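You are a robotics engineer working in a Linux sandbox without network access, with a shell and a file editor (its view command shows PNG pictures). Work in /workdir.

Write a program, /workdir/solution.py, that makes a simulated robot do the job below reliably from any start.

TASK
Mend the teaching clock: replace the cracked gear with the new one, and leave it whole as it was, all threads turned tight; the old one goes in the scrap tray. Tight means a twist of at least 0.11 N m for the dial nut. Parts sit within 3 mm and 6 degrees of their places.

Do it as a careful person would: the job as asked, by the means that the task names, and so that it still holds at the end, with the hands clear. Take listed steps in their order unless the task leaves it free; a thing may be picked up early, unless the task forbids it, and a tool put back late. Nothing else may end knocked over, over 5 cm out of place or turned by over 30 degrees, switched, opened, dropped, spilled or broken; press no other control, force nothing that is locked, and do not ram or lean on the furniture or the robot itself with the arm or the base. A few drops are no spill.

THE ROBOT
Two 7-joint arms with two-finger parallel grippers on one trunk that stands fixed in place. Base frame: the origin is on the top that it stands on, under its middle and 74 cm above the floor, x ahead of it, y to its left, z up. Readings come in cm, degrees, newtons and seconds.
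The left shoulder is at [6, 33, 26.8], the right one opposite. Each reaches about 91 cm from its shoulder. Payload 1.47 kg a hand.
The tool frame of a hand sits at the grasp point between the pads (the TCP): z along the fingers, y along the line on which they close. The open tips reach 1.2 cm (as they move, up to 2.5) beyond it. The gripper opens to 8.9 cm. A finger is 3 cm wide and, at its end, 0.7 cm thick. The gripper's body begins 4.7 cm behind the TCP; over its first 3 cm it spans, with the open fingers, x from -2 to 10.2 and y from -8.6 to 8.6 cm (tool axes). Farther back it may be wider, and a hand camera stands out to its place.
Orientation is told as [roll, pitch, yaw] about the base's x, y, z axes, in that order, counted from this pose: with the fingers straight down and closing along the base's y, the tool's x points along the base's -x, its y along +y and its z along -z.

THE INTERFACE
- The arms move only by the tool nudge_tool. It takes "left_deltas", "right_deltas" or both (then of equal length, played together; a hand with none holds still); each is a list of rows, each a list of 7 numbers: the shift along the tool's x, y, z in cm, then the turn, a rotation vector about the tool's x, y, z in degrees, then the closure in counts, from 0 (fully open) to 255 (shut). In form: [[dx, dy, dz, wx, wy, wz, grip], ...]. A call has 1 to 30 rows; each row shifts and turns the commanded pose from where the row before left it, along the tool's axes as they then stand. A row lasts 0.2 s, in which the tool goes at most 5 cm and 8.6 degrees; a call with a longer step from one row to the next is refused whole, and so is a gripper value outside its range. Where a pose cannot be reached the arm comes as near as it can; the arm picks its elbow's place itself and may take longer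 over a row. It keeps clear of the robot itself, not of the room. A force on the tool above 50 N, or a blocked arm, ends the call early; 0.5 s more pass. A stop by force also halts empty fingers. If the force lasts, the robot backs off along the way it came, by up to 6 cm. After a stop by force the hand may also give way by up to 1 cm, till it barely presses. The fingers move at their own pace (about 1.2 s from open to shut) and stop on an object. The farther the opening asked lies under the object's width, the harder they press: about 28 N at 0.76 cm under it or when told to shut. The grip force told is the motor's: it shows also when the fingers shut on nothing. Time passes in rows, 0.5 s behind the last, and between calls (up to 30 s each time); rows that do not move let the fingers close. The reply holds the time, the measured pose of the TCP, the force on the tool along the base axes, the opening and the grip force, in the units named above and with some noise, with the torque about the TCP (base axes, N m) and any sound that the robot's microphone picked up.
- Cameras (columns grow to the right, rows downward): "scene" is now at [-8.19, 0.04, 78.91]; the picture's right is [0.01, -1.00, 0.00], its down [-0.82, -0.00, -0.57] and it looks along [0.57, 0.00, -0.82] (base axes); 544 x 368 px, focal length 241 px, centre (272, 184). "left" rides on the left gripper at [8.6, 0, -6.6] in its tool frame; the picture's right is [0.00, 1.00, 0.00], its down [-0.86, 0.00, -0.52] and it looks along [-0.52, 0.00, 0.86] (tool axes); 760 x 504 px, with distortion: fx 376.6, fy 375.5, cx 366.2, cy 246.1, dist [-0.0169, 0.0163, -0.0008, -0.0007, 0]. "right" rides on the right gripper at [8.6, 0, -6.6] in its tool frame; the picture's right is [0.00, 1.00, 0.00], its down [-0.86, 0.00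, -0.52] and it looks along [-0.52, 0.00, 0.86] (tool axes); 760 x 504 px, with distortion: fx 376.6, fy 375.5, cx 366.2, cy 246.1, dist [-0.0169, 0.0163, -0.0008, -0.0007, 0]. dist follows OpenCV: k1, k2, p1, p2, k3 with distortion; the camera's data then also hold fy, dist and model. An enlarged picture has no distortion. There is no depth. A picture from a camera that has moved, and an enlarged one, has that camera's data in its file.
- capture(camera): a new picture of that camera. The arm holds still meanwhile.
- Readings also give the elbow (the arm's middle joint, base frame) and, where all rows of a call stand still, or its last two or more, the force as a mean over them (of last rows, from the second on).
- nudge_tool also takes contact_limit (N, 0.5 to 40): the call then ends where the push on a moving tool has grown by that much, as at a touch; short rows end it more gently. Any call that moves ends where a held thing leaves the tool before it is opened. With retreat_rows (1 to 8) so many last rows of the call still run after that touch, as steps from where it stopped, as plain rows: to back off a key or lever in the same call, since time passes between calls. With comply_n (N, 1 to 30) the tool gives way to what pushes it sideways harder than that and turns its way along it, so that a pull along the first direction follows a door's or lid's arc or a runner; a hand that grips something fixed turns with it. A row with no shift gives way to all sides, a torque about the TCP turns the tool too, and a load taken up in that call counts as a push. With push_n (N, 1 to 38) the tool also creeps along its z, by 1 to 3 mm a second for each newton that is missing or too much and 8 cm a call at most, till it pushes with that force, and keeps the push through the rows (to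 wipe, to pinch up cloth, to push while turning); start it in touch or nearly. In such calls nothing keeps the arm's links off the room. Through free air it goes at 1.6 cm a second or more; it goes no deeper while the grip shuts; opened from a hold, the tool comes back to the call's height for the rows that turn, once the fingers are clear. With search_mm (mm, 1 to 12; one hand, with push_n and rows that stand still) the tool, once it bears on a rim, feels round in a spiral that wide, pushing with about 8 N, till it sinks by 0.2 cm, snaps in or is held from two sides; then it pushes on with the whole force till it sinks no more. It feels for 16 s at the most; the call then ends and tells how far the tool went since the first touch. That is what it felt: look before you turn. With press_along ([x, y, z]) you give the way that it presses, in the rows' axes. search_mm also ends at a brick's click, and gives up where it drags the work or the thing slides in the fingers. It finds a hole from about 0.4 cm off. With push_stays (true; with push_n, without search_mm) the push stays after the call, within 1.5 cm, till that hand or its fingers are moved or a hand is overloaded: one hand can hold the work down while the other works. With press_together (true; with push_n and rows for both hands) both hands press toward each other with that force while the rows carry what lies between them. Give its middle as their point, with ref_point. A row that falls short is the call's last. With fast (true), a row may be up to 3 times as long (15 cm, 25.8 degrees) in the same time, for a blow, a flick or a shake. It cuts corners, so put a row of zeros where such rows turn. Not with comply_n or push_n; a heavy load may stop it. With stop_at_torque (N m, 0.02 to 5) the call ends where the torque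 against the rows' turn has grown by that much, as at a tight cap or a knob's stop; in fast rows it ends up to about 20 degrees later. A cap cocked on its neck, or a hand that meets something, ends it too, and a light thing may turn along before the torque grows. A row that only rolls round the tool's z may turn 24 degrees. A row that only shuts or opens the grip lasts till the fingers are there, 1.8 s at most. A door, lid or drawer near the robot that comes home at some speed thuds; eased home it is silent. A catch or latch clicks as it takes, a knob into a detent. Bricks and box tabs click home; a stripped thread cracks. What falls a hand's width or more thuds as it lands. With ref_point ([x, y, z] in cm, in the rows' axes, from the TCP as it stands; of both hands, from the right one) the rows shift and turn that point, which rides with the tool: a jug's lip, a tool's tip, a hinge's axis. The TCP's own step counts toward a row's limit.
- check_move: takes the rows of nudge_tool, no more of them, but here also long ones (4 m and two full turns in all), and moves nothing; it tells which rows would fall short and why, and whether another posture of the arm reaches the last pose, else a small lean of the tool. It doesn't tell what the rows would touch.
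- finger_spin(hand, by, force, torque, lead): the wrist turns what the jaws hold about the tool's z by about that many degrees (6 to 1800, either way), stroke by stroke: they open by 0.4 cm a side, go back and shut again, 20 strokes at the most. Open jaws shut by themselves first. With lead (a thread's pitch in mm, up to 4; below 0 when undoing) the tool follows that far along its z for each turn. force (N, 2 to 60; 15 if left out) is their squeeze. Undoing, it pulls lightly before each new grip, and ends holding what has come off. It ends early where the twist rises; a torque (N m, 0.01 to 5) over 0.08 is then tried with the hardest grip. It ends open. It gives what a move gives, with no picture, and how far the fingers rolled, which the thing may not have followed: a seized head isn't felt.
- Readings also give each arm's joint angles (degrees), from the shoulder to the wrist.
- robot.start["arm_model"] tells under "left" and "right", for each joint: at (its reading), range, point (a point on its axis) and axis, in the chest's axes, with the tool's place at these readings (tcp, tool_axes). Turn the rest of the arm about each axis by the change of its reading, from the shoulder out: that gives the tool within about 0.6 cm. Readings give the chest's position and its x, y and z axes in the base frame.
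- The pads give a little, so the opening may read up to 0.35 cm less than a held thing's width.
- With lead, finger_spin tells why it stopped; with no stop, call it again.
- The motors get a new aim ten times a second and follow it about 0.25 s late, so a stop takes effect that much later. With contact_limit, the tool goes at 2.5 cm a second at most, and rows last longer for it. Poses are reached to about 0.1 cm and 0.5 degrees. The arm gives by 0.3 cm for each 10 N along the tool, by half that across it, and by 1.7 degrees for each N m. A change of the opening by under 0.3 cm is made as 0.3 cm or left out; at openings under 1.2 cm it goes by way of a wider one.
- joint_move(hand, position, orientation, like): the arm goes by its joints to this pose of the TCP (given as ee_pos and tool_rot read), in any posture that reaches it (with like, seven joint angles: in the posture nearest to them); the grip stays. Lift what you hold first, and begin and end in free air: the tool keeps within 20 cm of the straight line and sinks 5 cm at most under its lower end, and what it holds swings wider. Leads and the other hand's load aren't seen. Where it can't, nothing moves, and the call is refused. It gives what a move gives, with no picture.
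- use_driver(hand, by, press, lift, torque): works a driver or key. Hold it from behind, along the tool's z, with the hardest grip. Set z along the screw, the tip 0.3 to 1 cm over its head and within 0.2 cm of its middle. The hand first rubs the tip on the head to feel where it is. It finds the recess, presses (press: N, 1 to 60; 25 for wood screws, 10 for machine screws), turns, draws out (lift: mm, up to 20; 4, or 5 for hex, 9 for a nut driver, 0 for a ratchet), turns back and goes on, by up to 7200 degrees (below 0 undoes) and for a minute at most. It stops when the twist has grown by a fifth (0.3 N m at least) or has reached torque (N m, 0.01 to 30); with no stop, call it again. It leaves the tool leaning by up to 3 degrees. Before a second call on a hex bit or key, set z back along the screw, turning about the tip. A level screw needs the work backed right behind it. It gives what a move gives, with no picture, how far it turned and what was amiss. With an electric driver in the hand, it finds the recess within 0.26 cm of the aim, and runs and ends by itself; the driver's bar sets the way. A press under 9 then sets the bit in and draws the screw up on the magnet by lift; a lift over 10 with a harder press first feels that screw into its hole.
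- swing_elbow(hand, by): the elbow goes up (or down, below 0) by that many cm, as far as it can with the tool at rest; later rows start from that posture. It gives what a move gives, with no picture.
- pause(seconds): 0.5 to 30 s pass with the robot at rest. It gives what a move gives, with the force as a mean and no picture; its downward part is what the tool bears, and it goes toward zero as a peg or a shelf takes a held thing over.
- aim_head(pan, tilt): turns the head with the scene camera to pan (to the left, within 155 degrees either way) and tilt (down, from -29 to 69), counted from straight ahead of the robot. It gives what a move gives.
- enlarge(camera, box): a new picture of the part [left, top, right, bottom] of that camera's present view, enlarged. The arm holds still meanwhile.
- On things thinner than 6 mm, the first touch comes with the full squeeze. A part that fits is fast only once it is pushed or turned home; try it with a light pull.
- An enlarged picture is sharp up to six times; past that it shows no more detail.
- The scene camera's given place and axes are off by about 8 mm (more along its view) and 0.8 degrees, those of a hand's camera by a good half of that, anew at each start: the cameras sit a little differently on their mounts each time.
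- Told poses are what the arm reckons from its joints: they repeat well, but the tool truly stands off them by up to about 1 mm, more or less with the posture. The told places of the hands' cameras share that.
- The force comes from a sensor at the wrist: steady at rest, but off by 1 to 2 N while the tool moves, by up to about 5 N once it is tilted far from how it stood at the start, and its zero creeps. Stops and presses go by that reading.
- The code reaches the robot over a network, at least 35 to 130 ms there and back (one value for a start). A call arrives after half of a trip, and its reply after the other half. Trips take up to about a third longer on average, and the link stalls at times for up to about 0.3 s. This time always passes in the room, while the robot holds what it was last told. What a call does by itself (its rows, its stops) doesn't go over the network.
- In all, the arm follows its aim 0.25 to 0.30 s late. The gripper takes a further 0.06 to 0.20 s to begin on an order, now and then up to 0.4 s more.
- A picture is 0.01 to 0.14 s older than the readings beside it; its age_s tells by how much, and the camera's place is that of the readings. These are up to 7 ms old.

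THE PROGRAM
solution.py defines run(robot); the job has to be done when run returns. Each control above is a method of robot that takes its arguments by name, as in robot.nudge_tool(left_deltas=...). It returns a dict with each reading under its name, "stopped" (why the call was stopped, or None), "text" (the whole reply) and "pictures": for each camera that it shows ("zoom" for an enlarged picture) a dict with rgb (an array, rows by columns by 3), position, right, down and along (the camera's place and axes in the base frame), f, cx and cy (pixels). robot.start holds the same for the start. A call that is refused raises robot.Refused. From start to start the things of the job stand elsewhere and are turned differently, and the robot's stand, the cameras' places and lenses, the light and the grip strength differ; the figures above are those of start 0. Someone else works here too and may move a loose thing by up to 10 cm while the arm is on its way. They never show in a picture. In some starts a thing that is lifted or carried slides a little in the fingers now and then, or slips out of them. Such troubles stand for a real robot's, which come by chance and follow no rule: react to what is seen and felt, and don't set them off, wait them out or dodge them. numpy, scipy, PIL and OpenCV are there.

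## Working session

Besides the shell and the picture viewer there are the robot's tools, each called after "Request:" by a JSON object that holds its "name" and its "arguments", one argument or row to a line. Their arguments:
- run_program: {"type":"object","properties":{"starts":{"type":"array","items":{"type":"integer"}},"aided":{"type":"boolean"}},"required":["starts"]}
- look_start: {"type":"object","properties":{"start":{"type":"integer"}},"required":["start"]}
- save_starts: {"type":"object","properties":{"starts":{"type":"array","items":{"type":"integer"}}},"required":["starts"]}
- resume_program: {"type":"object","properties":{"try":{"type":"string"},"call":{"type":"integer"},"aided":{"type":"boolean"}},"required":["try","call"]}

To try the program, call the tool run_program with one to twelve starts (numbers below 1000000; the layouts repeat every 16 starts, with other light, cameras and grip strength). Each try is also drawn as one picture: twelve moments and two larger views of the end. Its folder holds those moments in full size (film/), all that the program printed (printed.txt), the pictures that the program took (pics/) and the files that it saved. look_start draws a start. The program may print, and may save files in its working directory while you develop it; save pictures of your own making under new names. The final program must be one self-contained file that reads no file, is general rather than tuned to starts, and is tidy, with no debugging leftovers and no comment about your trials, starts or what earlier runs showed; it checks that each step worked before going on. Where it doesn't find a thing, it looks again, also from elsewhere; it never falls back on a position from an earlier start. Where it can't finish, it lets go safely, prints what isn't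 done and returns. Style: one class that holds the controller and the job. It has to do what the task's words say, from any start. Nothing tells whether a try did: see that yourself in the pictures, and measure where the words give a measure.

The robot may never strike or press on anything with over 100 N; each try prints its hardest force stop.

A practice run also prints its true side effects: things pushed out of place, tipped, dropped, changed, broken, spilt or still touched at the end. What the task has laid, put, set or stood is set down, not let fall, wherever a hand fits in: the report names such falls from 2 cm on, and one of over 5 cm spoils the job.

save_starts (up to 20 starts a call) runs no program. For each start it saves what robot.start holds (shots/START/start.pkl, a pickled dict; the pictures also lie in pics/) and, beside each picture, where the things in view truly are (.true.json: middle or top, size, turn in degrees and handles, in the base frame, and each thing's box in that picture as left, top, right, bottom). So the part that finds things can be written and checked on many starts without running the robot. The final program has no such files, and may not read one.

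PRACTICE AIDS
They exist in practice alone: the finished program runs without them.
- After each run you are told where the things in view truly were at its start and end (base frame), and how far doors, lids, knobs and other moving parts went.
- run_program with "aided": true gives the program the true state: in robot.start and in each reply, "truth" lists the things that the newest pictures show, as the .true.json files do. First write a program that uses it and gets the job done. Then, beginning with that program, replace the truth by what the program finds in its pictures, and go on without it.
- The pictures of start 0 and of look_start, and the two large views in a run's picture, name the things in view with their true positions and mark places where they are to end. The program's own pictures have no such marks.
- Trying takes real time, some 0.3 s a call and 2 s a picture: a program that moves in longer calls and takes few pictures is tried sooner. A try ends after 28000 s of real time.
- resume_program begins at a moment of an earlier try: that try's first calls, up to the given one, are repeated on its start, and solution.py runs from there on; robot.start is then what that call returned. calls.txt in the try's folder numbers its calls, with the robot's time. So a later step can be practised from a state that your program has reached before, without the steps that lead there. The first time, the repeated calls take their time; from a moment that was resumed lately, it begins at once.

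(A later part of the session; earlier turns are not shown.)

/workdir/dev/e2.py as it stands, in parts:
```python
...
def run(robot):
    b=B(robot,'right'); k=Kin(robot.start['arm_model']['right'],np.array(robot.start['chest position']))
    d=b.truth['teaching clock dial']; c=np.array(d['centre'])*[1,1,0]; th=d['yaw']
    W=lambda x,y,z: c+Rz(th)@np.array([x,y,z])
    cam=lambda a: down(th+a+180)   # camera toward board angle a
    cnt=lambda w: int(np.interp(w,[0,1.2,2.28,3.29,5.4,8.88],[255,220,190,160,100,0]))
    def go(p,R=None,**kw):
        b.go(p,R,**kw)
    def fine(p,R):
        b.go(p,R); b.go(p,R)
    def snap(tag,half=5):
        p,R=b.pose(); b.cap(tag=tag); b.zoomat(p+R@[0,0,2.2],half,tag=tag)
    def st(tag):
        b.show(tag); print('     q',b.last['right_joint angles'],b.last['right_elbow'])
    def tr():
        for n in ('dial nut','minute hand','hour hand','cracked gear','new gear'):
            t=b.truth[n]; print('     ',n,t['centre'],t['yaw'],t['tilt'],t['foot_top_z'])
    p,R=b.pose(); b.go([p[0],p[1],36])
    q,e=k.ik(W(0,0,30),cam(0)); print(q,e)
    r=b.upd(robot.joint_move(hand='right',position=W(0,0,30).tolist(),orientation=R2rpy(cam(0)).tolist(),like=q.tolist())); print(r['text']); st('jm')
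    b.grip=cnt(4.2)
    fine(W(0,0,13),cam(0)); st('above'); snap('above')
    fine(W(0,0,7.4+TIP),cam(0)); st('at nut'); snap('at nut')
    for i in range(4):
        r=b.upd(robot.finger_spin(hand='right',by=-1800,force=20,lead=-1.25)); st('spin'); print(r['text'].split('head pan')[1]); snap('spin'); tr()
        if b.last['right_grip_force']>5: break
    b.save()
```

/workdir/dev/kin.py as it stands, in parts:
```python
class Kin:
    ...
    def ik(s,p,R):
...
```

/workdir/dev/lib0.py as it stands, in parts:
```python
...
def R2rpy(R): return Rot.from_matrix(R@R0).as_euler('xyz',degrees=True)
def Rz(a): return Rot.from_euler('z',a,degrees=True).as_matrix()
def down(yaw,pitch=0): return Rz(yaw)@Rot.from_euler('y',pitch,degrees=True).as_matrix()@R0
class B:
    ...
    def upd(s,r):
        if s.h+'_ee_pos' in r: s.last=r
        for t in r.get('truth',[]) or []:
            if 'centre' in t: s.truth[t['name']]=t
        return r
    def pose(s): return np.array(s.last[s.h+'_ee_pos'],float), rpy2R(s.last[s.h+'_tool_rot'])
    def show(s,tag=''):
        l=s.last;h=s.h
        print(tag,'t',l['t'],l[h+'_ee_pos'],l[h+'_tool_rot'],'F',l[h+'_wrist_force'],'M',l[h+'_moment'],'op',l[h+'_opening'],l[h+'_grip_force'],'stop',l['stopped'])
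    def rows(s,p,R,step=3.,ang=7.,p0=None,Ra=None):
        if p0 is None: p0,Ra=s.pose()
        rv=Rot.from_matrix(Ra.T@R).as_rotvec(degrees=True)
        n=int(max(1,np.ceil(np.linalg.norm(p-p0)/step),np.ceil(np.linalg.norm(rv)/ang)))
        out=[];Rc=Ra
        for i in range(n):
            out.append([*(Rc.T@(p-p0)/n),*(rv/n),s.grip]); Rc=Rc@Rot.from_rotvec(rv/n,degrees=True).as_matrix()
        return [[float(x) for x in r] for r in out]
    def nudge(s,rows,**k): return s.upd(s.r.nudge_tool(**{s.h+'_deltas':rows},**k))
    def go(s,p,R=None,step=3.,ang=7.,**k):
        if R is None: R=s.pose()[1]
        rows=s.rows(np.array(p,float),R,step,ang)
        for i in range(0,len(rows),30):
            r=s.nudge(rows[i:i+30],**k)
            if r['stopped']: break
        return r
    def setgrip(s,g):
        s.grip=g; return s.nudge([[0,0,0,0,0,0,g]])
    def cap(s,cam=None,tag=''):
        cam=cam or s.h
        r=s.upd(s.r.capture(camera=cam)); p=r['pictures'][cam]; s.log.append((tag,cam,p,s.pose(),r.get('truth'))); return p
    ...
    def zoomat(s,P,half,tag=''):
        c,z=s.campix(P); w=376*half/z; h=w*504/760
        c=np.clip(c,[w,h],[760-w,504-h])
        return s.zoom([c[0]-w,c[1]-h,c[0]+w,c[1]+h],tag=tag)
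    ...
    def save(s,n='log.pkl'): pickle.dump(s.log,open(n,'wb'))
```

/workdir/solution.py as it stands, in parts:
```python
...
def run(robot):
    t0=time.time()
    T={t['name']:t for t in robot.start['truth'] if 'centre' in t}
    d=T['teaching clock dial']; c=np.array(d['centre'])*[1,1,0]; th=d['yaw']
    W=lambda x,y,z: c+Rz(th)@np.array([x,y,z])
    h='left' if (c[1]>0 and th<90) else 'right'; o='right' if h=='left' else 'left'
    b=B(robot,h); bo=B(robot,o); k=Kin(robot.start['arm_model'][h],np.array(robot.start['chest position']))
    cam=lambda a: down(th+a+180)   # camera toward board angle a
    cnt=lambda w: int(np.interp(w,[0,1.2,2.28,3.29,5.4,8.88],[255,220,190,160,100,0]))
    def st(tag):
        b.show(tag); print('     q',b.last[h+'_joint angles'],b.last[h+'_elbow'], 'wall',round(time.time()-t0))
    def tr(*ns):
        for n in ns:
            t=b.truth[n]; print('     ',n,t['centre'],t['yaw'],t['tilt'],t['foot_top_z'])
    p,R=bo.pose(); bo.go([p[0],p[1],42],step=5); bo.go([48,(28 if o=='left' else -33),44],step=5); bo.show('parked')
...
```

Request:
{"name": "run_program", "arguments": {
  "starts": [1,5,8,12],
  "aided": true
}}

```text
start 1: the program ran to its end; ended at 60 s after 48 calls; force stops 0; side effects: none; picture: runs/009_start1/film.png
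truly, at the start (base frame, cm): teaching clock dial middle [49.4, -5.8, 4.5], turned 91.0 degrees; new gear middle [56.0, 12.8, 1.9], turned 91.0 degrees; hour hand middle [49.3, -4.3, 4.9], turned 91.0 degrees; minute hand middle [45.3, -5.9, 6.3], turned -179.0 degrees; dial nut middle [49.4, -5.8, 7.8], turned 91.0 degrees; cracked gear middle [53.6, -5.7, 3.9], turned 91.0 degrees; scrap tray top [41.8, -29.9, 1.2], turned 91.0 degrees; scrap tray middle [41.8, -29.9, 1.9], turned 91.0 degrees; leaflet middle [20.8, 0.8, 13.3], turned 91.0 degrees; clock lesson board middle [49.4, -5.8, 0.9], turned 91.0 degrees
truly, at the end (base frame, cm): teaching clock dial middle [49.4, -5.8, 4.5], turned 91.0 degrees; new gear middle [56.0, 12.8, 1.9], turned 91.0 degrees; hour hand middle [49.4, -4.4, 4.9], turned 91.0 degrees; minute hand middle [45.3, -5.9, 6.2], turned -179.0 degrees; dial nut middle [49.4, -5.8, 8.1], turned -95.0 degrees; cracked gear middle [53.6, -5.7, 3.9], turned 91.0 degrees; scrap tray top [41.8, -29.9, 1.2], turned 91.0 degrees; clock lesson board middle [49.4, -5.8, 0.9], turned 91.0 degrees; scrap tray middle [41.8, -29.9, 1.9], turned 91.0 degrees; leaflet middle [20.8, 0.8, 13.3], turned 91.0 degrees
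2.1 [49.37, -5.76, 10.08] [-0.1, 0.1, 2.0] F [-0.7, 1.4, 0.1] M [-0.06, 0.07, -0.01] op 2.6 26.8 stop None
     q [3.0, 20.1, 30.8, 116.7, -14.0, 46.8, -140.0] [20.1, -29.62, 52.8] wall 60
pull t 33.0 [49.37, -5.77, 10.08] [0.0, 0.0, 2.0] F [1.7, 3.6, -2.8] M [-0.06, 0.04, 0.01] op 2.6 27.0 stop None
     q [3.0, 20.0, 30.8, 116.8, -14.0, 46.8, -140.0] [20.1, -29.62, 52.8] wall 64
      dial nut [49.4, -5.8, 7.9] 24.0 0 [7.3, 8.5]
      teaching clock dial [49.4, -5.8, 4.5] 91.0 0 [0.8, 8.3]
      minute hand [45.3, -5.9, 6.3] -179.0 4 [5.4, 7.2]
back t 38.5 [49.41, -5.81, 10.11] [0.0, -0.3, 61.8] F [0.7, 0.4, 0.4] M [-0.06, 0.09, 0.0] op 3.8 0.1 stop None
     q [42.2, 17.4, -10.8, 117.3, 4.8, 45.3, 146.8] [16.79, -24.49, 53.21] wall 76
grip t 39.7 [49.32, -5.75, 10.09] [0.2, -0.3, 61.9] F [-1.9, 1.3, 0.5] M [0.0, 0.11, 0.01] op 2.75 27.2 stop None
     q [42.2, 17.5, -10.6, 117.3, 4.9, 45.5, 146.7] [16.79, -24.49, 53.21] wall 80
stroke t 43.0 [49.37, -5.77, 10.2] [-0.1, 0.2, 2.0] F [-2.4, 0.5, 1.0] M [-0.05, 0.07, -0.01] op 2.75 27.3 stop None
     q [3.8, 19.8, 30.0, 116.6, -13.3, 47.1, -140.5] [20.01, -29.41, 52.81] wall 97
pull t 43.8 [49.37, -5.77, 10.2] [-0.1, 0.2, 2.0] F [-2.2, 0.9, -1.7] M [-0.02, 0.07, 0.01] op 2.75 27.1 stop None
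     q [3.8, 19.8, 30.0, 116.6, -13.3, 47.1, -140.5] [20.01, -29.41, 52.81] wall 102
back t 49.2 [49.41, -5.83, 10.22] [0.0, -0.2, 61.6] F [0.2, -0.1, -0.1] M [0.02, 0.03, 0.0] op 3.88 0.1 stop None
     q [42.5, 17.3, -11.0, 117.3, 4.7, 45.5, 147.0] [16.7, -24.5, 53.21] wall 115
grip t 50.6 [49.3, -5.82, 10.22] [0.1, -0.2, 61.9] F [-2.3, 0.9, 0.7] M [0.03, 0.07, 0.02] op 2.75 27.3 stop None
     q [42.4, 17.3, -10.9, 117.3, 4.8, 45.6, 146.8] [16.7, -24.5, 53.21] wall 121
stroke t 53.9 [49.33, -5.78, 10.3] [0.1, 0.2, 2.2] F [-2.4, 0.9, 0.0] M [0.03, 0.0, 0.0] op 2.75 27.0 stop None
     q [4.0, 19.5, 29.7, 116.8, -12.8, 47.0, -141.1] [19.89, -29.41, 52.88] wall 141
pull t 54.8 [49.33, -5.78, 10.3] [0.1, 0.2, 2.2] F [-1.9, 1.5, -2.6] M [0.02, 0.02, 0.04] op 2.75 26.6 stop None
     q [4.0, 19.5, 29.7, 116.7, -12.8, 47.0, -141.0] [19.89, -29.41, 52.88] wall 148
back t 60.1 [49.36, -5.87, 10.31] [0.0, -0.3, 61.5] F [0.4, 0.3, -0.3] M [-0.05, 0.07, 0.01] op 3.75 0.0 stop None
     q [42.5, 17.1, -11.0, 117.4, 4.7, 45.5, 147.1] [16.7, -24.6, 53.29] wall 178
      dial nut [49.4, -5.8, 8.1] -95.0 0 [7.5, 8.7]
      teaching clock dial [49.4, -5.8, 4.5] 91.0 0 [0.8, 8.3]
      minute hand [45.3, -5.9, 6.2] -179.0 6 [5.1, 7.2]

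start 5: the program ran to its end; ended at 61 s after 48 calls; force stops 0; side effects: none; picture: runs/009_start5/film.png
truly, at the start (base frame, cm): teaching clock dial middle [58.8, -21.3, 4.5], turned 6.0 degrees; new gear middle [78.0, -26.2, 1.9], turned 6.0 degrees; hour hand middle [60.3, -21.1, 4.9], turned 6.0 degrees; minute hand middle [58.4, -17.2, 6.3], turned 96.0 degrees; dial nut middle [58.8, -21.3, 7.8], turned 6.0 degrees; cracked gear middle [59.3, -25.4, 3.9], turned 6.0 degrees; scrap tray top [34.1, -16.0, 1.2], turned 6.0 degrees; leaflet middle [37.8, 13.2, 13.3], turned -11.0 degrees; scrap tray middle [34.1, -16.0, 1.9], turned 6.0 degrees; clock lesson board middle [58.8, -21.3, 0.9], turned 6.0 degrees
truly, at the end (base frame, cm): teaching clock dial middle [58.8, -21.3, 4.5], turned 6.0 degrees; new gear middle [78.0, -26.1, 1.9], turned 6.0 degrees; hour hand middle [60.2, -21.1, 4.9], turned 6.0 degrees; minute hand middle [58.4, -17.2, 6.2], turned 96.0 degrees; dial nut middle [58.8, -21.3, 8.1], turned -175.0 degrees; cracked gear middle [59.3, -25.4, 3.9], turned 6.0 degrees; scrap tray top [34.1, -16.0, 1.2], turned 6.0 degrees; clock lesson board middle [58.8, -21.3, 0.9], turned 6.0 degrees; scrap tray middle [34.1, -16.0, 1.9], turned 6.0 degrees; leaflet middle [37.8, 13.2, 13.3], turned -11.0 degrees
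, -1.7, -0.3] M [-0.01, -0.07, -0.01] op 2.76 28.1 stop None
     q [-16.3, 25.6, 31.9, 109.6, -17.7, 49.5, -138.2] [22.81, -35.0, 51.29] wall 58
pull t 33.1 [58.83, -21.27, 10.08] [-0.1, -0.2, -17.2] F [4.8, -1.0, -3.7] M [-0.04, -0.15, -0.02] op 2.76 28.0 stop None
     q [-16.4, 25.6, 31.9, 109.6, -17.6, 49.5, -138.2] [22.81, -35.0, 51.29] wall 63
      dial nut [58.8, -21.3, 7.9] -53.0 0 [7.3, 8.5]
      teaching clock dial [58.8, -21.3, 4.5] 6.0 0 [0.8, 8.3]
      minute hand [58.4, -17.2, 6.3] 96.0 4 [5.4, 7.2]
back t 38.6 [58.76, -21.32, 10.08] [0.0, 0.0, 42.2] F [0.0, -0.4, -0.3] M [0.05, 0.0, 0.0] op 3.89 0.1 stop None
     q [27.9, 22.9, -16.9, 110.0, 8.8, 48.3, 144.2] [20.92, -26.8, 51.79] wall 77
grip t 40.1 [58.88, -21.26, 10.09] [0.0, -0.1, 42.4] F [2.6, -1.2, -0.4] M [0.05, -0.02, 0.01] op 2.81 28.2 stop None
     q [27.9, 23.0, -16.8, 109.8, 8.8, 48.3, 144.1] [20.92, -26.8, 51.79] wall 83
stroke t 43.4 [58.87, -21.27, 10.21] [-0.1, 0.0, -17.1] F [2.4, -1.8, 0.1] M [0.08, -0.12, -0.02] op 2.76 28.0 stop None
     q [-15.4, 25.4, 30.8, 109.3, -16.8, 49.8, -138.9] [22.7, -34.81, 51.29] wall 100
pull t 44.2 [58.86, -21.27, 10.21] [0.0, -0.1, -17.3] F [4.1, -1.6, -3.2] M [0.0, -0.1, 0.03] op 2.76 27.4 stop None
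     q [-15.4, 25.3, 30.8, 109.5, -16.8, 49.6, -138.8] [22.69, -34.81, 51.42] wall 106
back t 49.9 [58.77, -21.2, 10.3] [-0.1, 0.0, 42.2] F [0.4, -0.3, 0.1] M [0.03, 0.05, 0.01] op 3.8 0.1 stop None
     q [28.6, 22.8, -17.5, 109.9, 8.8, 48.5, 144.3] [20.81, -26.7, 51.91] wall 122
grip t 51.1 [58.78, -21.31, 10.25] [-0.2, 0.0, 42.2] F [1.6, -2.2, -0.1] M [0.0, 0.01, -0.01] op 2.55 28.4 stop None
     q [28.5, 22.8, -17.5, 110.0, 8.8, 48.4, 144.3] [20.8, -26.8, 51.9] wall 128
stroke t 54.4 [58.81, -21.27, 10.36] [0.0, 0.0, -17.4] F [0.0, -1.4, 0.1] M [-0.09, -0.09, -0.03] op 2.6 28.2 stop None
     q [-14.8, 24.9, 30.2, 109.4, -16.1, 49.9, -139.1] [22.59, -34.7, 51.5] wall 151
pull t 55.2 [58.8, -21.27, 10.36] [-0.1, 0.0, -17.4] F [2.1, -0.4, -4.0] M [0.02, -0.08, 0.02] op 2.6 28.3 stop None
     q [-14.8, 24.9, 30.1, 109.5, -16.1, 49.8, -139.0] [22.59, -34.7, 51.5] wall 162
back t 60.6 [58.79, -21.24, 10.38] [-0.1, -0.1, 42.2] F [-0.1, 0.1, -0.1] M [-0.01, -0.04, 0.0] op 3.8 0.1 stop None
     q [28.7, 22.7, -17.6, 110.0, 9.0, 48.6, 144.2] [20.7, -26.69, 51.91] wall 185
      dial nut [58.8, -21.3, 8.1] -175.0 0 [7.5, 8.7]
      teaching clock dial [58.8, -21.3, 4.5] 6.0 0 [0.8, 8.3]
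      minute hand [58.4, -17.2, 6.2] 96.0 6 [5.1, 7.2]

start 8: the program ran to its end; ended at 57 s after 48 calls; force stops 0; side effects: none; picture: runs/009_start8/film.png
truly, at the start (base frame, cm): teaching clock dial middle [44.9, 2.2, 4.5], turned 49.0 degrees; new gear middle [62.2, 11.7, 1.9], turned 49.0 degrees; hour hand middle [45.8, 3.3, 4.9], turned 49.0 degrees; minute hand middle [41.8, 4.8, 6.3], turned 139.0 degrees; dial nut middle [44.9, 2.2, 7.8], turned 49.0 degrees; cracked gear middle [48.1, -0.6, 3.9], turned 49.0 degrees; scrap tray top [23.2, -10.9, 1.2], turned 49.0 degrees; leaflet middle [28.5, 30.5, 13.3], turned 46.0 degrees; clock lesson board middle [44.9, 2.2, 0.9], turned 49.0 degrees; scrap tray middle [23.2, -10.9, 1.9], turned 49.0 degrees
truly, at the end (base frame, cm): teaching clock dial middle [44.9, 2.2, 4.5], turned 49.0 degrees; new gear middle [62.2, 11.7, 1.9], turned 49.0 degrees; hour hand middle [45.8, 3.3, 4.9], turned 49.0 degrees; minute hand middle [41.8, 4.8, 6.2], turned 139.0 degrees; dial nut middle [44.9, 2.2, 8.1], turned -121.0 degrees; cracked gear middle [48.1, -0.6, 3.9], turned 49.0 degrees; scrap tray top [23.2, -10.9, 1.2], turned 49.0 degrees; clock lesson board middle [44.9, 2.2, 0.9], turned 49.0 degrees; scrap tray middle [23.2, -10.9, 1.9], turned 49.0 degrees; leaflet middle [28.5, 30.5, 13.3], turned 46.0 degrees
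oke t 29.5 [44.86, 2.32, 10.03] [-0.1, 0.2, -68.5] F [-3.3, 2.2, 1.5] M [0.04, -0.05, -0.02] op 2.58 27.7 stop None
     q [70.5, 17.6, -33.5, 120.6, 13.5, 45.6, 140.1] [13.1, 21.7, 53.4] wall 57
pull t 30.2 [44.86, 2.32, 10.03] [-0.1, 0.2, -68.5] F [-2.3, 1.8, -0.6] M [-0.01, -0.05, 0.01] op 2.58 27.9 stop None
     q [70.5, 17.6, -33.5, 120.6, 13.5, 45.6, 140.1] [13.1, 21.7, 53.4] wall 62
      dial nut [44.9, 2.2, 7.9] -2.0 0 [7.3, 8.5]
      teaching clock dial [44.9, 2.2, 4.5] 49.0 0 [0.8, 8.3]
      minute hand [41.8, 4.8, 6.3] 139.0 4 [5.4, 7.2]
back t 35.8 [44.89, 2.22, 10.02] [0.1, 0.0, -9.0] F [-0.3, -0.2, -0.1] M [0.03, -0.03, 0.01] op 3.81 0.0 stop None
     q [32.5, 14.8, 6.1, 120.9, -2.4, 44.4, -148.9] [16.3, 25.83, 53.8] wall 77
grip t 37.2 [44.9, 2.22, 10.02] [0.1, 0.0, -8.9] F [-0.1, -0.1, 0.3] M [0.02, 0.0, 0.0] op 2.75 28.0 stop None
     q [32.5, 14.8, 6.1, 120.9, -2.4, 44.4, -148.9] [16.3, 25.83, 53.8] wall 82
stroke t 40.4 [44.91, 2.23, 10.16] [-0.1, 0.1, -68.5] F [0.0, -0.6, -0.2] M [0.03, 0.03, -0.01] op 2.75 28.3 stop None
     q [69.7, 17.4, -32.7, 120.5, 13.1, 45.7, 140.5] [13.2, 21.8, 53.5] wall 98
pull t 41.2 [44.91, 2.23, 10.16] [-0.1, 0.1, -68.6] F [1.0, -1.1, -2.5] M [0.01, 0.03, 0.03] op 2.75 27.7 stop None
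     q [69.6, 17.3, -32.6, 120.5, 13.1, 45.7, 140.4] [13.2, 21.8, 53.5] wall 103
back t 46.3 [44.95, 2.19, 10.19] [-0.1, 0.1, -9.1] F [-0.2, -0.5, -0.2] M [0.06, -0.03, 0.01] op 3.88 0.1 stop None
     q [32.8, 14.8, 5.7, 120.7, -1.9, 44.7, -149.3] [16.19, 25.79, 53.82] wall 115
grip t 47.7 [44.93, 2.25, 10.17] [0.0, 0.1, -8.9] F [-0.2, 0.0, 0.0] M [0.06, -0.03, 0.02] op 2.75 27.7 stop None
     q [32.8, 14.7, 5.7, 120.8, -2.0, 44.7, -149.2] [16.19, 25.79, 53.82] wall 121
stroke t 50.8 [44.91, 2.2, 10.27] [0.0, 0.1, -68.5] F [-0.2, -0.6, -0.4] M [-0.02, 0.0, -0.02] op 2.75 27.8 stop None
     q [70.1, 17.3, -33.1, 120.4, 13.0, 45.8, 140.6] [13.11, 21.78, 53.5] wall 140
pull t 51.6 [44.91, 2.2, 10.27] [0.0, 0.1, -68.6] F [1.4, -1.9, -5.2] M [-0.02, -0.05, 0.03] op 2.75 28.3 stop None
     q [70.0, 17.3, -33.0, 120.4, 13.0, 45.8, 140.5] [13.09, 21.9, 53.49] wall 146
back t 56.7 [44.9, 2.3, 10.28] [0.2, -0.1, -8.9] F [-0.2, -0.1, -0.3] M [0.02, -0.03, 0.01] op 3.77 0.0 stop None
     q [30.3, 14.6, 8.4, 120.9, -3.2, 44.8, -148.2] [16.31, 26.11, 53.9] wall 173
      dial nut [44.9, 2.2, 8.1] -121.0 0 [7.5, 8.7]
      teaching clock dial [44.9, 2.2, 4.5] 49.0 0 [0.8, 8.3]
      minute hand [41.8, 4.8, 6.2] 139.0 6 [5.1, 7.2]

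start 12: the program ran to its end; ended at 59 s after 48 calls; force stops 0; side effects: none; picture: runs/009_start12/film.png
truly, at the start (base frame, cm): teaching clock dial middle [36.9, 2.8, 4.5], turned 135.0 degrees; new gear middle [28.9, 20.9, 1.9], turned 135.0 degrees; hour hand middle [35.9, 3.8, 4.9], turned 135.0 degrees; minute hand middle [34.0, -0.1, 6.3], turned -135.0 degrees; dial nut middle [36.9, 2.8, 7.8], turned 135.0 degrees; cracked gear middle [39.9, 5.8, 3.9], turned 135.0 degrees; scrap tray top [48.1, -19.9, 1.2], turned 135.0 degrees; leaflet middle [21.6, -24.4, 13.3], turned 136.0 degrees; clock lesson board middle [36.9, 2.8, 0.9], turned 135.0 degrees; scrap tray middle [48.1, -19.9, 1.9], turned 135.0 degrees
truly, at the end (base frame, cm): teaching clock dial middle [36.9, 2.8, 4.5], turned 135.0 degrees; new gear middle [28.9, 20.9, 1.9], turned 135.0 degrees; hour hand middle [35.9, 3.8, 4.9], turned 135.0 degrees; minute hand middle [34.0, 0.0, 6.2], turned -135.0 degrees; dial nut middle [36.9, 2.8, 8.1], turned -49.0 degrees; cracked gear middle [39.9, 5.8, 3.9], turned 135.0 degrees; scrap tray top [48.1, -19.9, 1.2], turned 135.0 degrees; clock lesson board middle [36.9, 2.8, 0.9], turned 135.0 degrees; scrap tray middle [48.1, -19.9, 1.9], turned 135.0 degrees; leaflet middle [21.6, -24.4, 13.3], turned 136.0 degrees
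7.01, 2.74, 10.03] [-0.2, 0.0, 19.2] F [2.8, -2.4, 0.0] M [0.05, -0.05, -0.02] op 2.72 28.2 stop None
     q [24.8, 12.2, 24.8, 125.9, -7.7, 43.4, -144.5] [14.92, -26.51, 54.38] wall 59
pull t 31.8 [37.01, 2.74, 10.03] [-0.2, 0.0, 19.2] F [3.8, -1.3, -2.3] M [0.01, -0.07, -0.01] op 2.72 27.5 stop None
     q [24.8, 12.2, 24.8, 125.9, -7.7, 43.4, -144.5] [14.92, -26.51, 54.38] wall 63
      dial nut [36.9, 2.8, 7.9] 76.0 0 [7.3, 8.5]
      teaching clock dial [36.9, 2.8, 4.5] 135.0 0 [0.8, 8.3]
      minute hand [34.0, 0.0, 6.3] -135.0 4 [5.4, 7.2]
back t 37.4 [36.89, 2.77, 10.05] [0.2, -0.1, 78.6] F [-0.2, -0.4, -0.2] M [0.05, -0.02, -0.01] op 3.83 0.1 stop None
     q [52.1, 11.0, -3.0, 126.2, 1.2, 42.9, 149.7] [12.82, -24.69, 54.6] wall 75
grip t 38.8 [36.98, 2.75, 10.11] [0.1, -0.1, 78.5] F [2.8, -0.3, 0.1] M [0.0, -0.01, -0.01] op 2.79 28.2 stop None
     q [52.1, 10.9, -3.1, 126.2, 1.1, 42.8, 149.7] [12.82, -24.69, 54.6] wall 80
stroke t 42.0 [37.01, 2.76, 10.17] [-0.2, 0.3, 18.9] F [3.1, -2.1, -0.4] M [0.0, -0.09, -0.02] op 2.79 27.3 stop None
     q [23.4, 12.3, 26.2, 125.7, -7.8, 43.9, -144.1] [14.99, -26.61, 54.39] wall 97
pull t 42.9 [37.01, 2.76, 10.17] [-0.2, 0.3, 18.9] F [3.8, -1.4, -2.2] M [0.0, -0.11, -0.02] op 2.79 27.4 stop None
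     q [23.4, 12.3, 26.2, 125.6, -7.8, 43.9, -144.1] [14.99, -26.61, 54.39] wall 100
back t 48.2 [36.86, 2.81, 10.16] [0.1, 0.0, 78.6] F [0.3, -0.2, 0.2] M [0.02, 0.03, 0.01] op 3.8 0.1 stop None
     q [54.6, 10.9, -5.5, 126.1, 1.7, 43.1, 149.4] [12.58, -24.6, 54.6] wall 112
grip t 49.6 [36.98, 2.79, 10.19] [0.0, 0.0, 78.6] F [2.5, -0.7, -0.2] M [-0.02, -0.03, -0.01] op 2.6 27.9 stop None
     q [54.5, 10.9, -5.5, 126.1, 1.6, 43.1, 149.3] [12.58, -24.6, 54.6] wall 117
stroke t 53.1 [37.03, 2.78, 10.3] [-0.2, 0.1, 19.1] F [2.9, -2.7, 0.0] M [0.05, 0.02, -0.02] op 2.6 27.8 stop None
     q [26.2, 11.8, 23.4, 125.7, -7.0, 43.8, -144.9] [14.68, -26.4, 54.5] wall 140
pull t 53.9 [37.03, 2.78, 10.3] [-0.2, 0.1, 19.1] F [4.2, -0.4, -4.9] M [0.05, -0.07, -0.02] op 2.6 28.5 stop None
     q [26.1, 11.8, 23.4, 125.7, -7.0, 43.8, -145.0] [14.68, -26.4, 54.5] wall 147
back t 59.2 [36.93, 2.81, 10.31] [0.3, -0.1, 78.5] F [0.1, -0.1, -0.2] M [0.02, 0.02, -0.01] op 3.8 0.2 stop None
     q [52.2, 10.8, -3.2, 126.0, 1.3, 43.4, 149.6] [12.7, -24.81, 54.61] wall 174
      dial nut [36.9, 2.8, 8.1] -49.0 0 [7.5, 8.7]
      teaching clock dial [36.9, 2.8, 4.5] 135.0 0 [0.8, 8.3]
      minute hand [34.0, 0.0, 6.2] -135.0 6 [5.1, 7.2]
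```

```bash
cd /workdir; ls runs; d=$(ls -d runs/*start8 | tail -1); echo $d; cat $d/printed.txt | sed 's/; the commanded pose.*//' | cut -c1-220
```

```text
002_start9
003_start11
004_start2
006_start2
007_start2
008_start2
009_start1
009_start12
009_start5
009_start8
runs/009_start8
parked t 2.6 [47.97, -32.91, 43.93] [-0.1, -0.2, -0.1] F [0.2, 0.1, -0.4] M [-0.03, 0.03, 0.02] op 8.87 0.0 stop None
[ 38.363   3.275   0.    101.225  -0.002  75.503  -0.01 ] 0.00011900461964363561
jm t 6.8 [44.89, 2.17, 30.05] [-0.1, 0.1, 141.7] F [-0.3, 0.1, 0.2] M [-0.01, -0.04, 0.01] op 8.87 0.0 stop None
     q [44.2, 3.2, -6.0, 101.2, 0.3, 75.5, -0.2] [11.3, 28.61, 55.81] wall 8
above t 8.6 [44.84, 2.26, 15.94] [0.0, -0.2, 141.6] F [-0.1, -0.1, 0.0] M [0.01, -0.02, 0.01] op 3.88 0.1 stop None
     q [43.1, 9.3, -4.9, 117.4, 0.9, 53.5, -0.7] [13.51, 26.6, 54.91] wall 11
step 0 [-0.    0.   -0.01] [0.0, -0.2, 141.6] 9.4
step 0 [0. 0. 0.] [0.0, -0.2, 141.6] 10.2
step 0.05 [0.129 0.051 0.02 ] [0.0, -0.2, 141.6] 11.0
step 0.05 [-0.055 -0.021 -0.01 ] [0.0, -0.2, 141.6] 11.8
step 0.05 [ 0.166 -0.016 -0.011] [0.0, -0.2, 141.6] 12.5
step -0.05 [-0.006 -0.008  0.   ] [0.0, -0.2, 141.6] 13.3
step -0.05 [-0.156 -0.004  0.031] [0.0, -0.2, 141.6] 14.1
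step -0.05 [ 0.006  0.008 -0.   ] [0.0, -0.2, 141.6] 14.9
step 0.2 [ 0.139  0.03  -0.02 ] [0.0, -0.2, 141.6] 15.6
step 0 [-0.006 -0.008  0.   ] [0.0, -0.2, 141.6] 16.4
step -0.2 [-0.129 -0.051 -0.01 ] [0.0, -0.2, 141.6] 17.2
stepz 1 [-0.047  0.065  0.96 ] [0.0, -0.2, 141.6] 17.9
stepz 1 [-0.001 -0.022  1.04 ] [0.0, -0.2, 141.6] 18.7
stepz 1 [0.031 0.003 0.94 ] [0.0, -0.1, 141.6] 19.5
stepz -1 [-0.011 -0.044 -0.88 ] [-0.1, -0.2, 141.6] 20.3
stepz -2 [-0.04   0.035 -2.06 ] [-0.1, -0.1, 141.6] 21.1
rolled t 23.0 [44.87, 2.25, 15.93] [-0.1, -0.1, -8.7] F [-0.3, 0.1, -0.1] M [-0.02, -0.06, 0.01] op 3.88 0.1 stop None
     q [29.4, 9.3, 9.3, 117.7, -1.8, 53.1, -149.0] [14.09, 27.39, 54.9] wall 29
at t 24.8 [44.92, 2.25, 9.91] [0.0, 0.2, -8.9] F [0.0, -0.1, 0.1] M [0.0, 0.0, 0.01] op 3.88 0.0 stop None
     q [32.9, 15.0, 5.6, 120.9, -1.9, 44.4, -149.3] [16.29, 25.69, 53.79] wall 32
grip t 26.3 [44.91, 2.24, 9.92] [0.0, 0.2, -9.0] F [0.0, -0.4, 0.4] M [-0.01, 0.01, -0.01] op 2.72 27.1 stop None
     q [32.9, 15.0, 5.6, 120.9, -1.9, 44.4, -149.3] [16.29, 25.69, 53.79] wall 39
stroke t 29.5 [44.86, 2.32, 10.03] [-0.1, 0.2, -68.5] F [-3.3, 2.2, 1.5] M [0.04, -0.05, -0.02] op 2.58 27.7 stop None
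     q [70.5, 17.6, -33.5, 120.6, 13.5, 45.6, 140.1] [13.1, 21.7, 53.4] wall 57
pull t 30.2 [44.86, 2.32, 10.03] [-0.1, 0.2, -68.5] F [-2.3, 1.8, -0.6] M [-0.01, -0.05, 0.01] op 2.58 27.9 stop None
     q [70.5, 17.6, -33.5, 120.6, 13.5, 45.6, 140.1] [13.1, 21.7, 53.4] wall 62
      dial nut [44.9, 2.2, 7.9] -2.0 0 [7.3, 8.5]
      teaching clock dial [44.9, 2.2, 4.5] 49.0 0 [0.8, 8.3]
      minute hand [41.8, 4.8, 6.3] 139.0 4 [5.4, 7.2]
back t 35.8 [44.89, 2.22, 10.02] [0.1, 0.0, -9.0] F [-0.3, -0.2, -0.1] M [0.03, -0.03, 0.01] op 3.81 0.0 stop None
     q [32.5, 14.8, 6.1, 120.9, -2.4, 44.4, -148.9] [16.3, 25.83, 53.8] wall 77
grip t 37.2 [44.9, 2.22, 10.02] [0.1, 0.0, -8.9] F [-0.1, -0.1, 0.3] M [0.02, 0.0, 0.0] op 2.75 28.0 stop None
     q [32.5, 14.8, 6.1, 120.9, -2.4, 44.4, -148.9] [16.3, 25.83, 53.8] wall 82
stroke t 40.4 [44.91, 2.23, 10.16] [-0.1, 0.1, -68.5] F [0.0, -0.6, -0.2] M [0.03, 0.03, -0.01] op 2.75 28.3 stop None
     q [69.7, 17.4, -32.7, 120.5, 13.1, 45.7, 140.5] [13.2, 21.8, 53.5] wall 98
pull t 41.2 [44.91, 2.23, 10.16] [-0.1, 0.1, -68.6] F [1.0, -1.1, -2.5] M [0.01, 0.03, 0.03] op 2.75 27.7 stop None
     q [69.6, 17.3, -32.6, 120.5, 13.1, 45.7, 140.4] [13.2, 21.8, 53.5] wall 103
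back t 46.3 [44.95, 2.19, 10.19] [-0.1, 0.1, -9.1] F [-0.2, -0.5, -0.2] M [0.06, -0.03, 0.01] op 3.88 0.1 stop None
     q [32.8, 14.8, 5.7, 120.7, -1.9, 44.7, -149.3] [16.19, 25.79, 53.82] wall 115
grip t 47.7 [44.93, 2.25, 10.17] [0.0, 0.1, -8.9] F [-0.2, 0.0, 0.0] M [0.06, -0.03, 0.02] op 2.75 27.7 stop None
     q [32.8, 14.7, 5.7, 120.8, -2.0, 44.7, -149.2] [16.19, 25.79, 53.82] wall 121
stroke t 50.8 [44.91, 2.2, 10.27] [0.0, 0.1, -68.5] F [-0.2, -0.6, -0.4] M [-0.02, 0.0, -0.02] op 2.75 27.8 stop None
     q [70.1, 17.3, -33.1, 120.4, 13.0, 45.8, 140.6] [13.11, 21.78, 53.5] wall 140
pull t 51.6 [44.91, 2.2, 10.27] [0.0, 0.1, -68.6] F [1.4, -1.9, -5.2] M [-0.02, -0.05, 0.03] op 2.75 28.3 stop None
     q [70.0, 17.3, -33.0, 120.4, 13.0, 45.8, 140.5] [13.09, 21.9, 53.49] wall 146
back t 56.7 [44.9, 2.3, 10.28] [0.2, -0.1, -8.9] F [-0.2, -0.1, -0.3] M [0.02, -0.03, 0.01] op 3.77 0.0 stop None
     q [30.3, 14.6, 8.4, 120.9, -3.2, 44.8, -148.2] [16.31, 26.11, 53.9] wall 173
      dial nut [44.9, 2.2, 8.1] -121.0 0 [7.5, 8.7]
      teaching clock dial [44.9, 2.2, 4.5] 49.0 0 [0.8, 8.3]
      minute hand [41.8, 4.8, 6.2] 139.0 6 [5.1, 7.2]
```

```bash
cd /workdir/dev; cat > e5.py <<'E'
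TIP=2.55
import builtins
LOG=open('log.txt','w')
def print(*a): builtins.print(*a,file=LOG,flush=True)
def run(robot):
    t0=time.time()
    T={t['name']:t for t in robot.start['truth'] if 'centre' in t}
    d=T['teaching clock dial']; c=np.array(d['centre'])*[1,1,0]; th=d['yaw']
    off,tmax,step={41:(0,.2,24),91:(.1,.3,12),-1:(.15,1.2,24),137:(.2,.2,12),49:(0.05,.6,24),135:(.12,.2,8),44:(0,.15,24),4:(0.25,.2,24)}[int(th)]
    W=lambda x,y,z: c+Rz(th)@np.array([x,y,z])
    h='left' if (c[1]>0 and th<90) else 'right'; o='right' if h=='left' else 'left'
    sg=1 if h=='right' else -1
    b=B(robot,h); bo=B(robot,o); k=Kin(robot.start['arm_model'][h],np.array(robot.start['chest position']))
    cam=lambda a: down(th+a+180)   # camera toward board angle a
    cnt=lambda w: int(np.interp(w,[0,1.2,2.28,3.29,5.4,8.88],[255,220,190,160,100,0]))
    def st(tag):
        b.show(tag)
    def tr(*ns):
        for n in ns:
            t=b.truth[n]; print('     ',n,(Rz(-th)@(np.array(t['centre'])-c)).round(2),t['yaw']-th,t['tilt'],t['foot_top_z'])
    def snap(tag,half=5,z=True):
        p,R=b.pose(); b.cap(tag=tag)
        if z: b.zoomat(p+R@[0,0,2.2],half,tag=tag)
    def roll(deg,dz=0,step=24,**kw):
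        n=int(np.ceil(abs(deg)/step)); rows=[[0,0,dz/n,0,0,deg/n,b.grip]]*n
        for i in range(0,n,30):
            r=b.nudge(rows[i:i+30],**kw)
            if r['stopped']: break
        return r
    def face(a):  # pure roll until the camera is toward board angle a
        x=b.pose()[1][:,0]; cur=np.degrees(np.arctan2(x[1],x[0]))-th
        d=((a-az+th+180)%360-180)-((cur-az+th+180)%360-180)
        if abs(d)>1: roll(-d)
    def fine(p,R):
        for i in range(3):
            b.go(p,R,step=4)
            if np.linalg.norm((b.pose()[0]-p)[:2])<.05: break
    def up(z,step=3): p=b.pose()[0]; b.go([p[0],p[1],z],step=step)
    p,R=bo.pose(); bo.go([p[0],p[1],42],step=5); bo.go([54 if th>90 else 48,(33 if o=='left' else -33) if th>20 else 22,46],step=5); bo.show('parked')
    p,R=b.pose(); b.go([p[0],p[1],34],step=5)
    sh=np.array([6,33 if h=='left' else -33]); az=np.degrees(np.arctan2(*(c[:2]-sh)[::-1])); a0=az-th
    near=lambda a: a if abs((a-a0+180)%360-180)<=90 else a+180
    q,e=k.ik(W(0,0,30),cam(a0))
    r=b.upd(robot.joint_move(hand=h,position=W(0,0,30).tolist(),orientation=R2rpy(cam(a0)).tolist(),like=q.tolist())); st('jm'); b.cap(tag='high')
    b.grip=cnt(3.8)
    b.go(W(0,0,18),cam(a0),step=5); st('above'); b.cap(tag='cal')
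    roll(75); b.cap(tag='cal'); roll(70); b.cap(tag='cal')
    R=down(b.last[h+'_tool_rot'][2]); b.go(W(0,0,12),R); b.cap(tag='cal'); fine(W(0,0,7.4+TIP),R); st('at'); snap('at nut')
    for i in range(12):
        b.setgrip(255)
        if i==0:
            st('grip')
            for j in range(10): b.nudge([[0,0,0,0,0,-3,255]]); st('  loosen')
            roll(-260,-.1)
        else: roll(-290,-.1)
        st('stroke %d'%i); z=b.pose()[0][2]
        if i>=4:
            b.nudge([[0,0,-.1,0,0,0,255]]*2); st('pull')
            if b.pose()[0][2]-z>.1:
                b.nudge([[0,0,-.1,0,0,0,255]]*2,contact_limit=5); st('pull2')
                if b.pose()[0][2]-z>.25: break
                b.nudge([[0,0,.2,0,0,0,255]])
            b.nudge([[0,0,.2,0,0,0,255]])
        b.grip=cnt(3.8); b.nudge([[0,0,0,0,0,0,b.grip]]*3+[[0,0,0,0,0,290/13,b.grip]]*13)
    snap('nut off'); tr('dial nut','minute hand')
    def put(x,y,z,a,op,name):
        R=cam(a); p=b.pose()[0]; b.go(W(x,y,p[2]),R,step=4); b.go(W(x,y,z+.3),R)
        b.go(W(x,y,z-.4),R,step=.1,contact_limit=3); st('put '+name)
        b.setgrip(cnt(op)); q=b.pose()[0]; up(q[2]+3); snap('put '+name,z=False); tr(name); up(13.5); return q
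    def take(P,a,op,name,lift=13):
        R=cam(a); b.grip=cnt(op); face(a); b.go([P[0],P[1],13.5],R,step=4); b.cap(tag='high '+name); b.go(P+[0,0,2.5],R); snap('pre '+name); fine(P,R); st('at '+name)
        b.setgrip(255); st('grip '+name); snap('grip '+name); tr(name)
        b.go(P+[0,0,2.5],R,step=.7); up(lift); st('lift'); snap('lift '+name); tr(name)
    def insert(x,y,ztop,zseat,a,name):
        R=cam(a); face(a); p=b.pose()[0]; b.go(W(x,y,p[2]),R,step=4); fine(W(x+off,y,ztop+.4),R); st('over '+name); snap('over '+name); tr(name)
        for j in range(4):
            p=b.pose()[0]; n=int((p[2]-zseat+.3)/.15)+1
            r=b.nudge([[0,0,.15,0,0,0,255]]*min(n,30),contact_limit=5); st('  insert %.2f'%(b.pose()[0][2]-zseat))
            if b.pose()[0][2]<zseat+.15: break
            if j>=1 and r['stopped']:
                r=b.nudge([[0,0,0,0,0,0,255]]*3,push_n=8,search_mm=3); st('  search %.2f'%(b.pose()[0][2]-zseat)); print(r['text'].split('head pan')[1])
        snap('seated '+name); tr(name)
    def release(name):
        b.setgrip(cnt(3.8)); up(b.pose()[0][2]+2.5); snap('left '+name); tr(name); up(13.5)
    aM=near(90); aH=near(0)
    b.grip=255; up(13.5); snap('lift nut'); face(aM)
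    pn=put(-16,-3,.8+.2+TIP,aM,4.5,'dial nut')
    take(W(0,0,6.15+TIP),aM,3.8,'minute hand')
    pm=put(-21,-12,.8+.15+TIP,aM,4,'minute hand')
    take(W(0,0,4.65+TIP),aH,3.8,'hour hand',lift=12.5)
    ph=put(16,1.5,.8+.85+TIP,aH,4,'hour hand')
    take(W(0,-4.2,3.55+TIP),aH,3.8,'cracked gear',lift=12.5)
    put(-24,8,1.2+.75+TIP,aH,4,'cracked gear')
    take(W(18.5,-7,.8+.75+TIP),aH,3.8,'new gear',lift=12.5)
    insert(0,-4.2,4.4+.75+TIP,3.55+TIP,aH,'new gear'); release('new gear')
    take(ph,aH,3.8,'hour hand',lift=12.5)
    insert(0,0,8.3+.85+TIP,4.65+TIP,aH,'hour hand'); release('hour hand')
    take(pm,aM,3.8,'minute hand')
    insert(0,0,8.3+.15+TIP,6.1+TIP,aM,'minute hand'); release('minute hand')
    take(pn,aM,4.2,'dial nut')
    b.go(W(0,0,13),cam(aM),step=4); face(a0+145); R=down(b.last[h+'_tool_rot'][2])
    fine(W(off/2,0,8.3+.2+TIP+.4),R); snap('over nut'); tr('dial nut')
    b.nudge([[0,0,.1,0,0,0,255]]*12,contact_limit=4); st('nut touch'); snap('nut touch'); tr('dial nut')
    b.nudge([[0,0,.1,0,0,0,255]]); st('nut press')
    for i in range(12):
        r=roll(290,.1,step=step,stop_at_torque=.06); st('screw %d'%i)
        if r['stopped']: break
        if i<2:
            b.nudge([[0,0,-.15,0,0,0,255]]*2); st('  pull'); b.nudge([[0,0,.3,0,0,0,255]]); 
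        b.cap(tag='screw'); tr('dial nut')
        b.grip=cnt(3.8); b.nudge([[0,0,0,0,0,0,b.grip]]*3+[[0,0,0,0,0,-290/13,b.grip]]*13); b.setgrip(255)
    snap('stop'); tr('dial nut','minute hand','hour hand')
    b.grip=cnt(3.8); b.setgrip(b.grip); face(a0+60); b.setgrip(255); st('regrip')
    for j in range(60):
        r=b.nudge([[0,0,0,0,0,2,255]]); st('  tighten'); 
        if 'sound' in r['text']: print(r['text'].split('head pan')[1])
        if abs(b.last[h+'_moment'][2])>=tmax: break
    snap('tight'); tr('dial nut','minute hand','hour hand','teaching clock dial')
    release('dial nut'); b.go(W(0,0,20)); snap('end')
    print('wall',time.time()-t0)
    b.save()
E
cat lib0.py kin.py e5.py > ../solution.py
```

```text
(no output)
```

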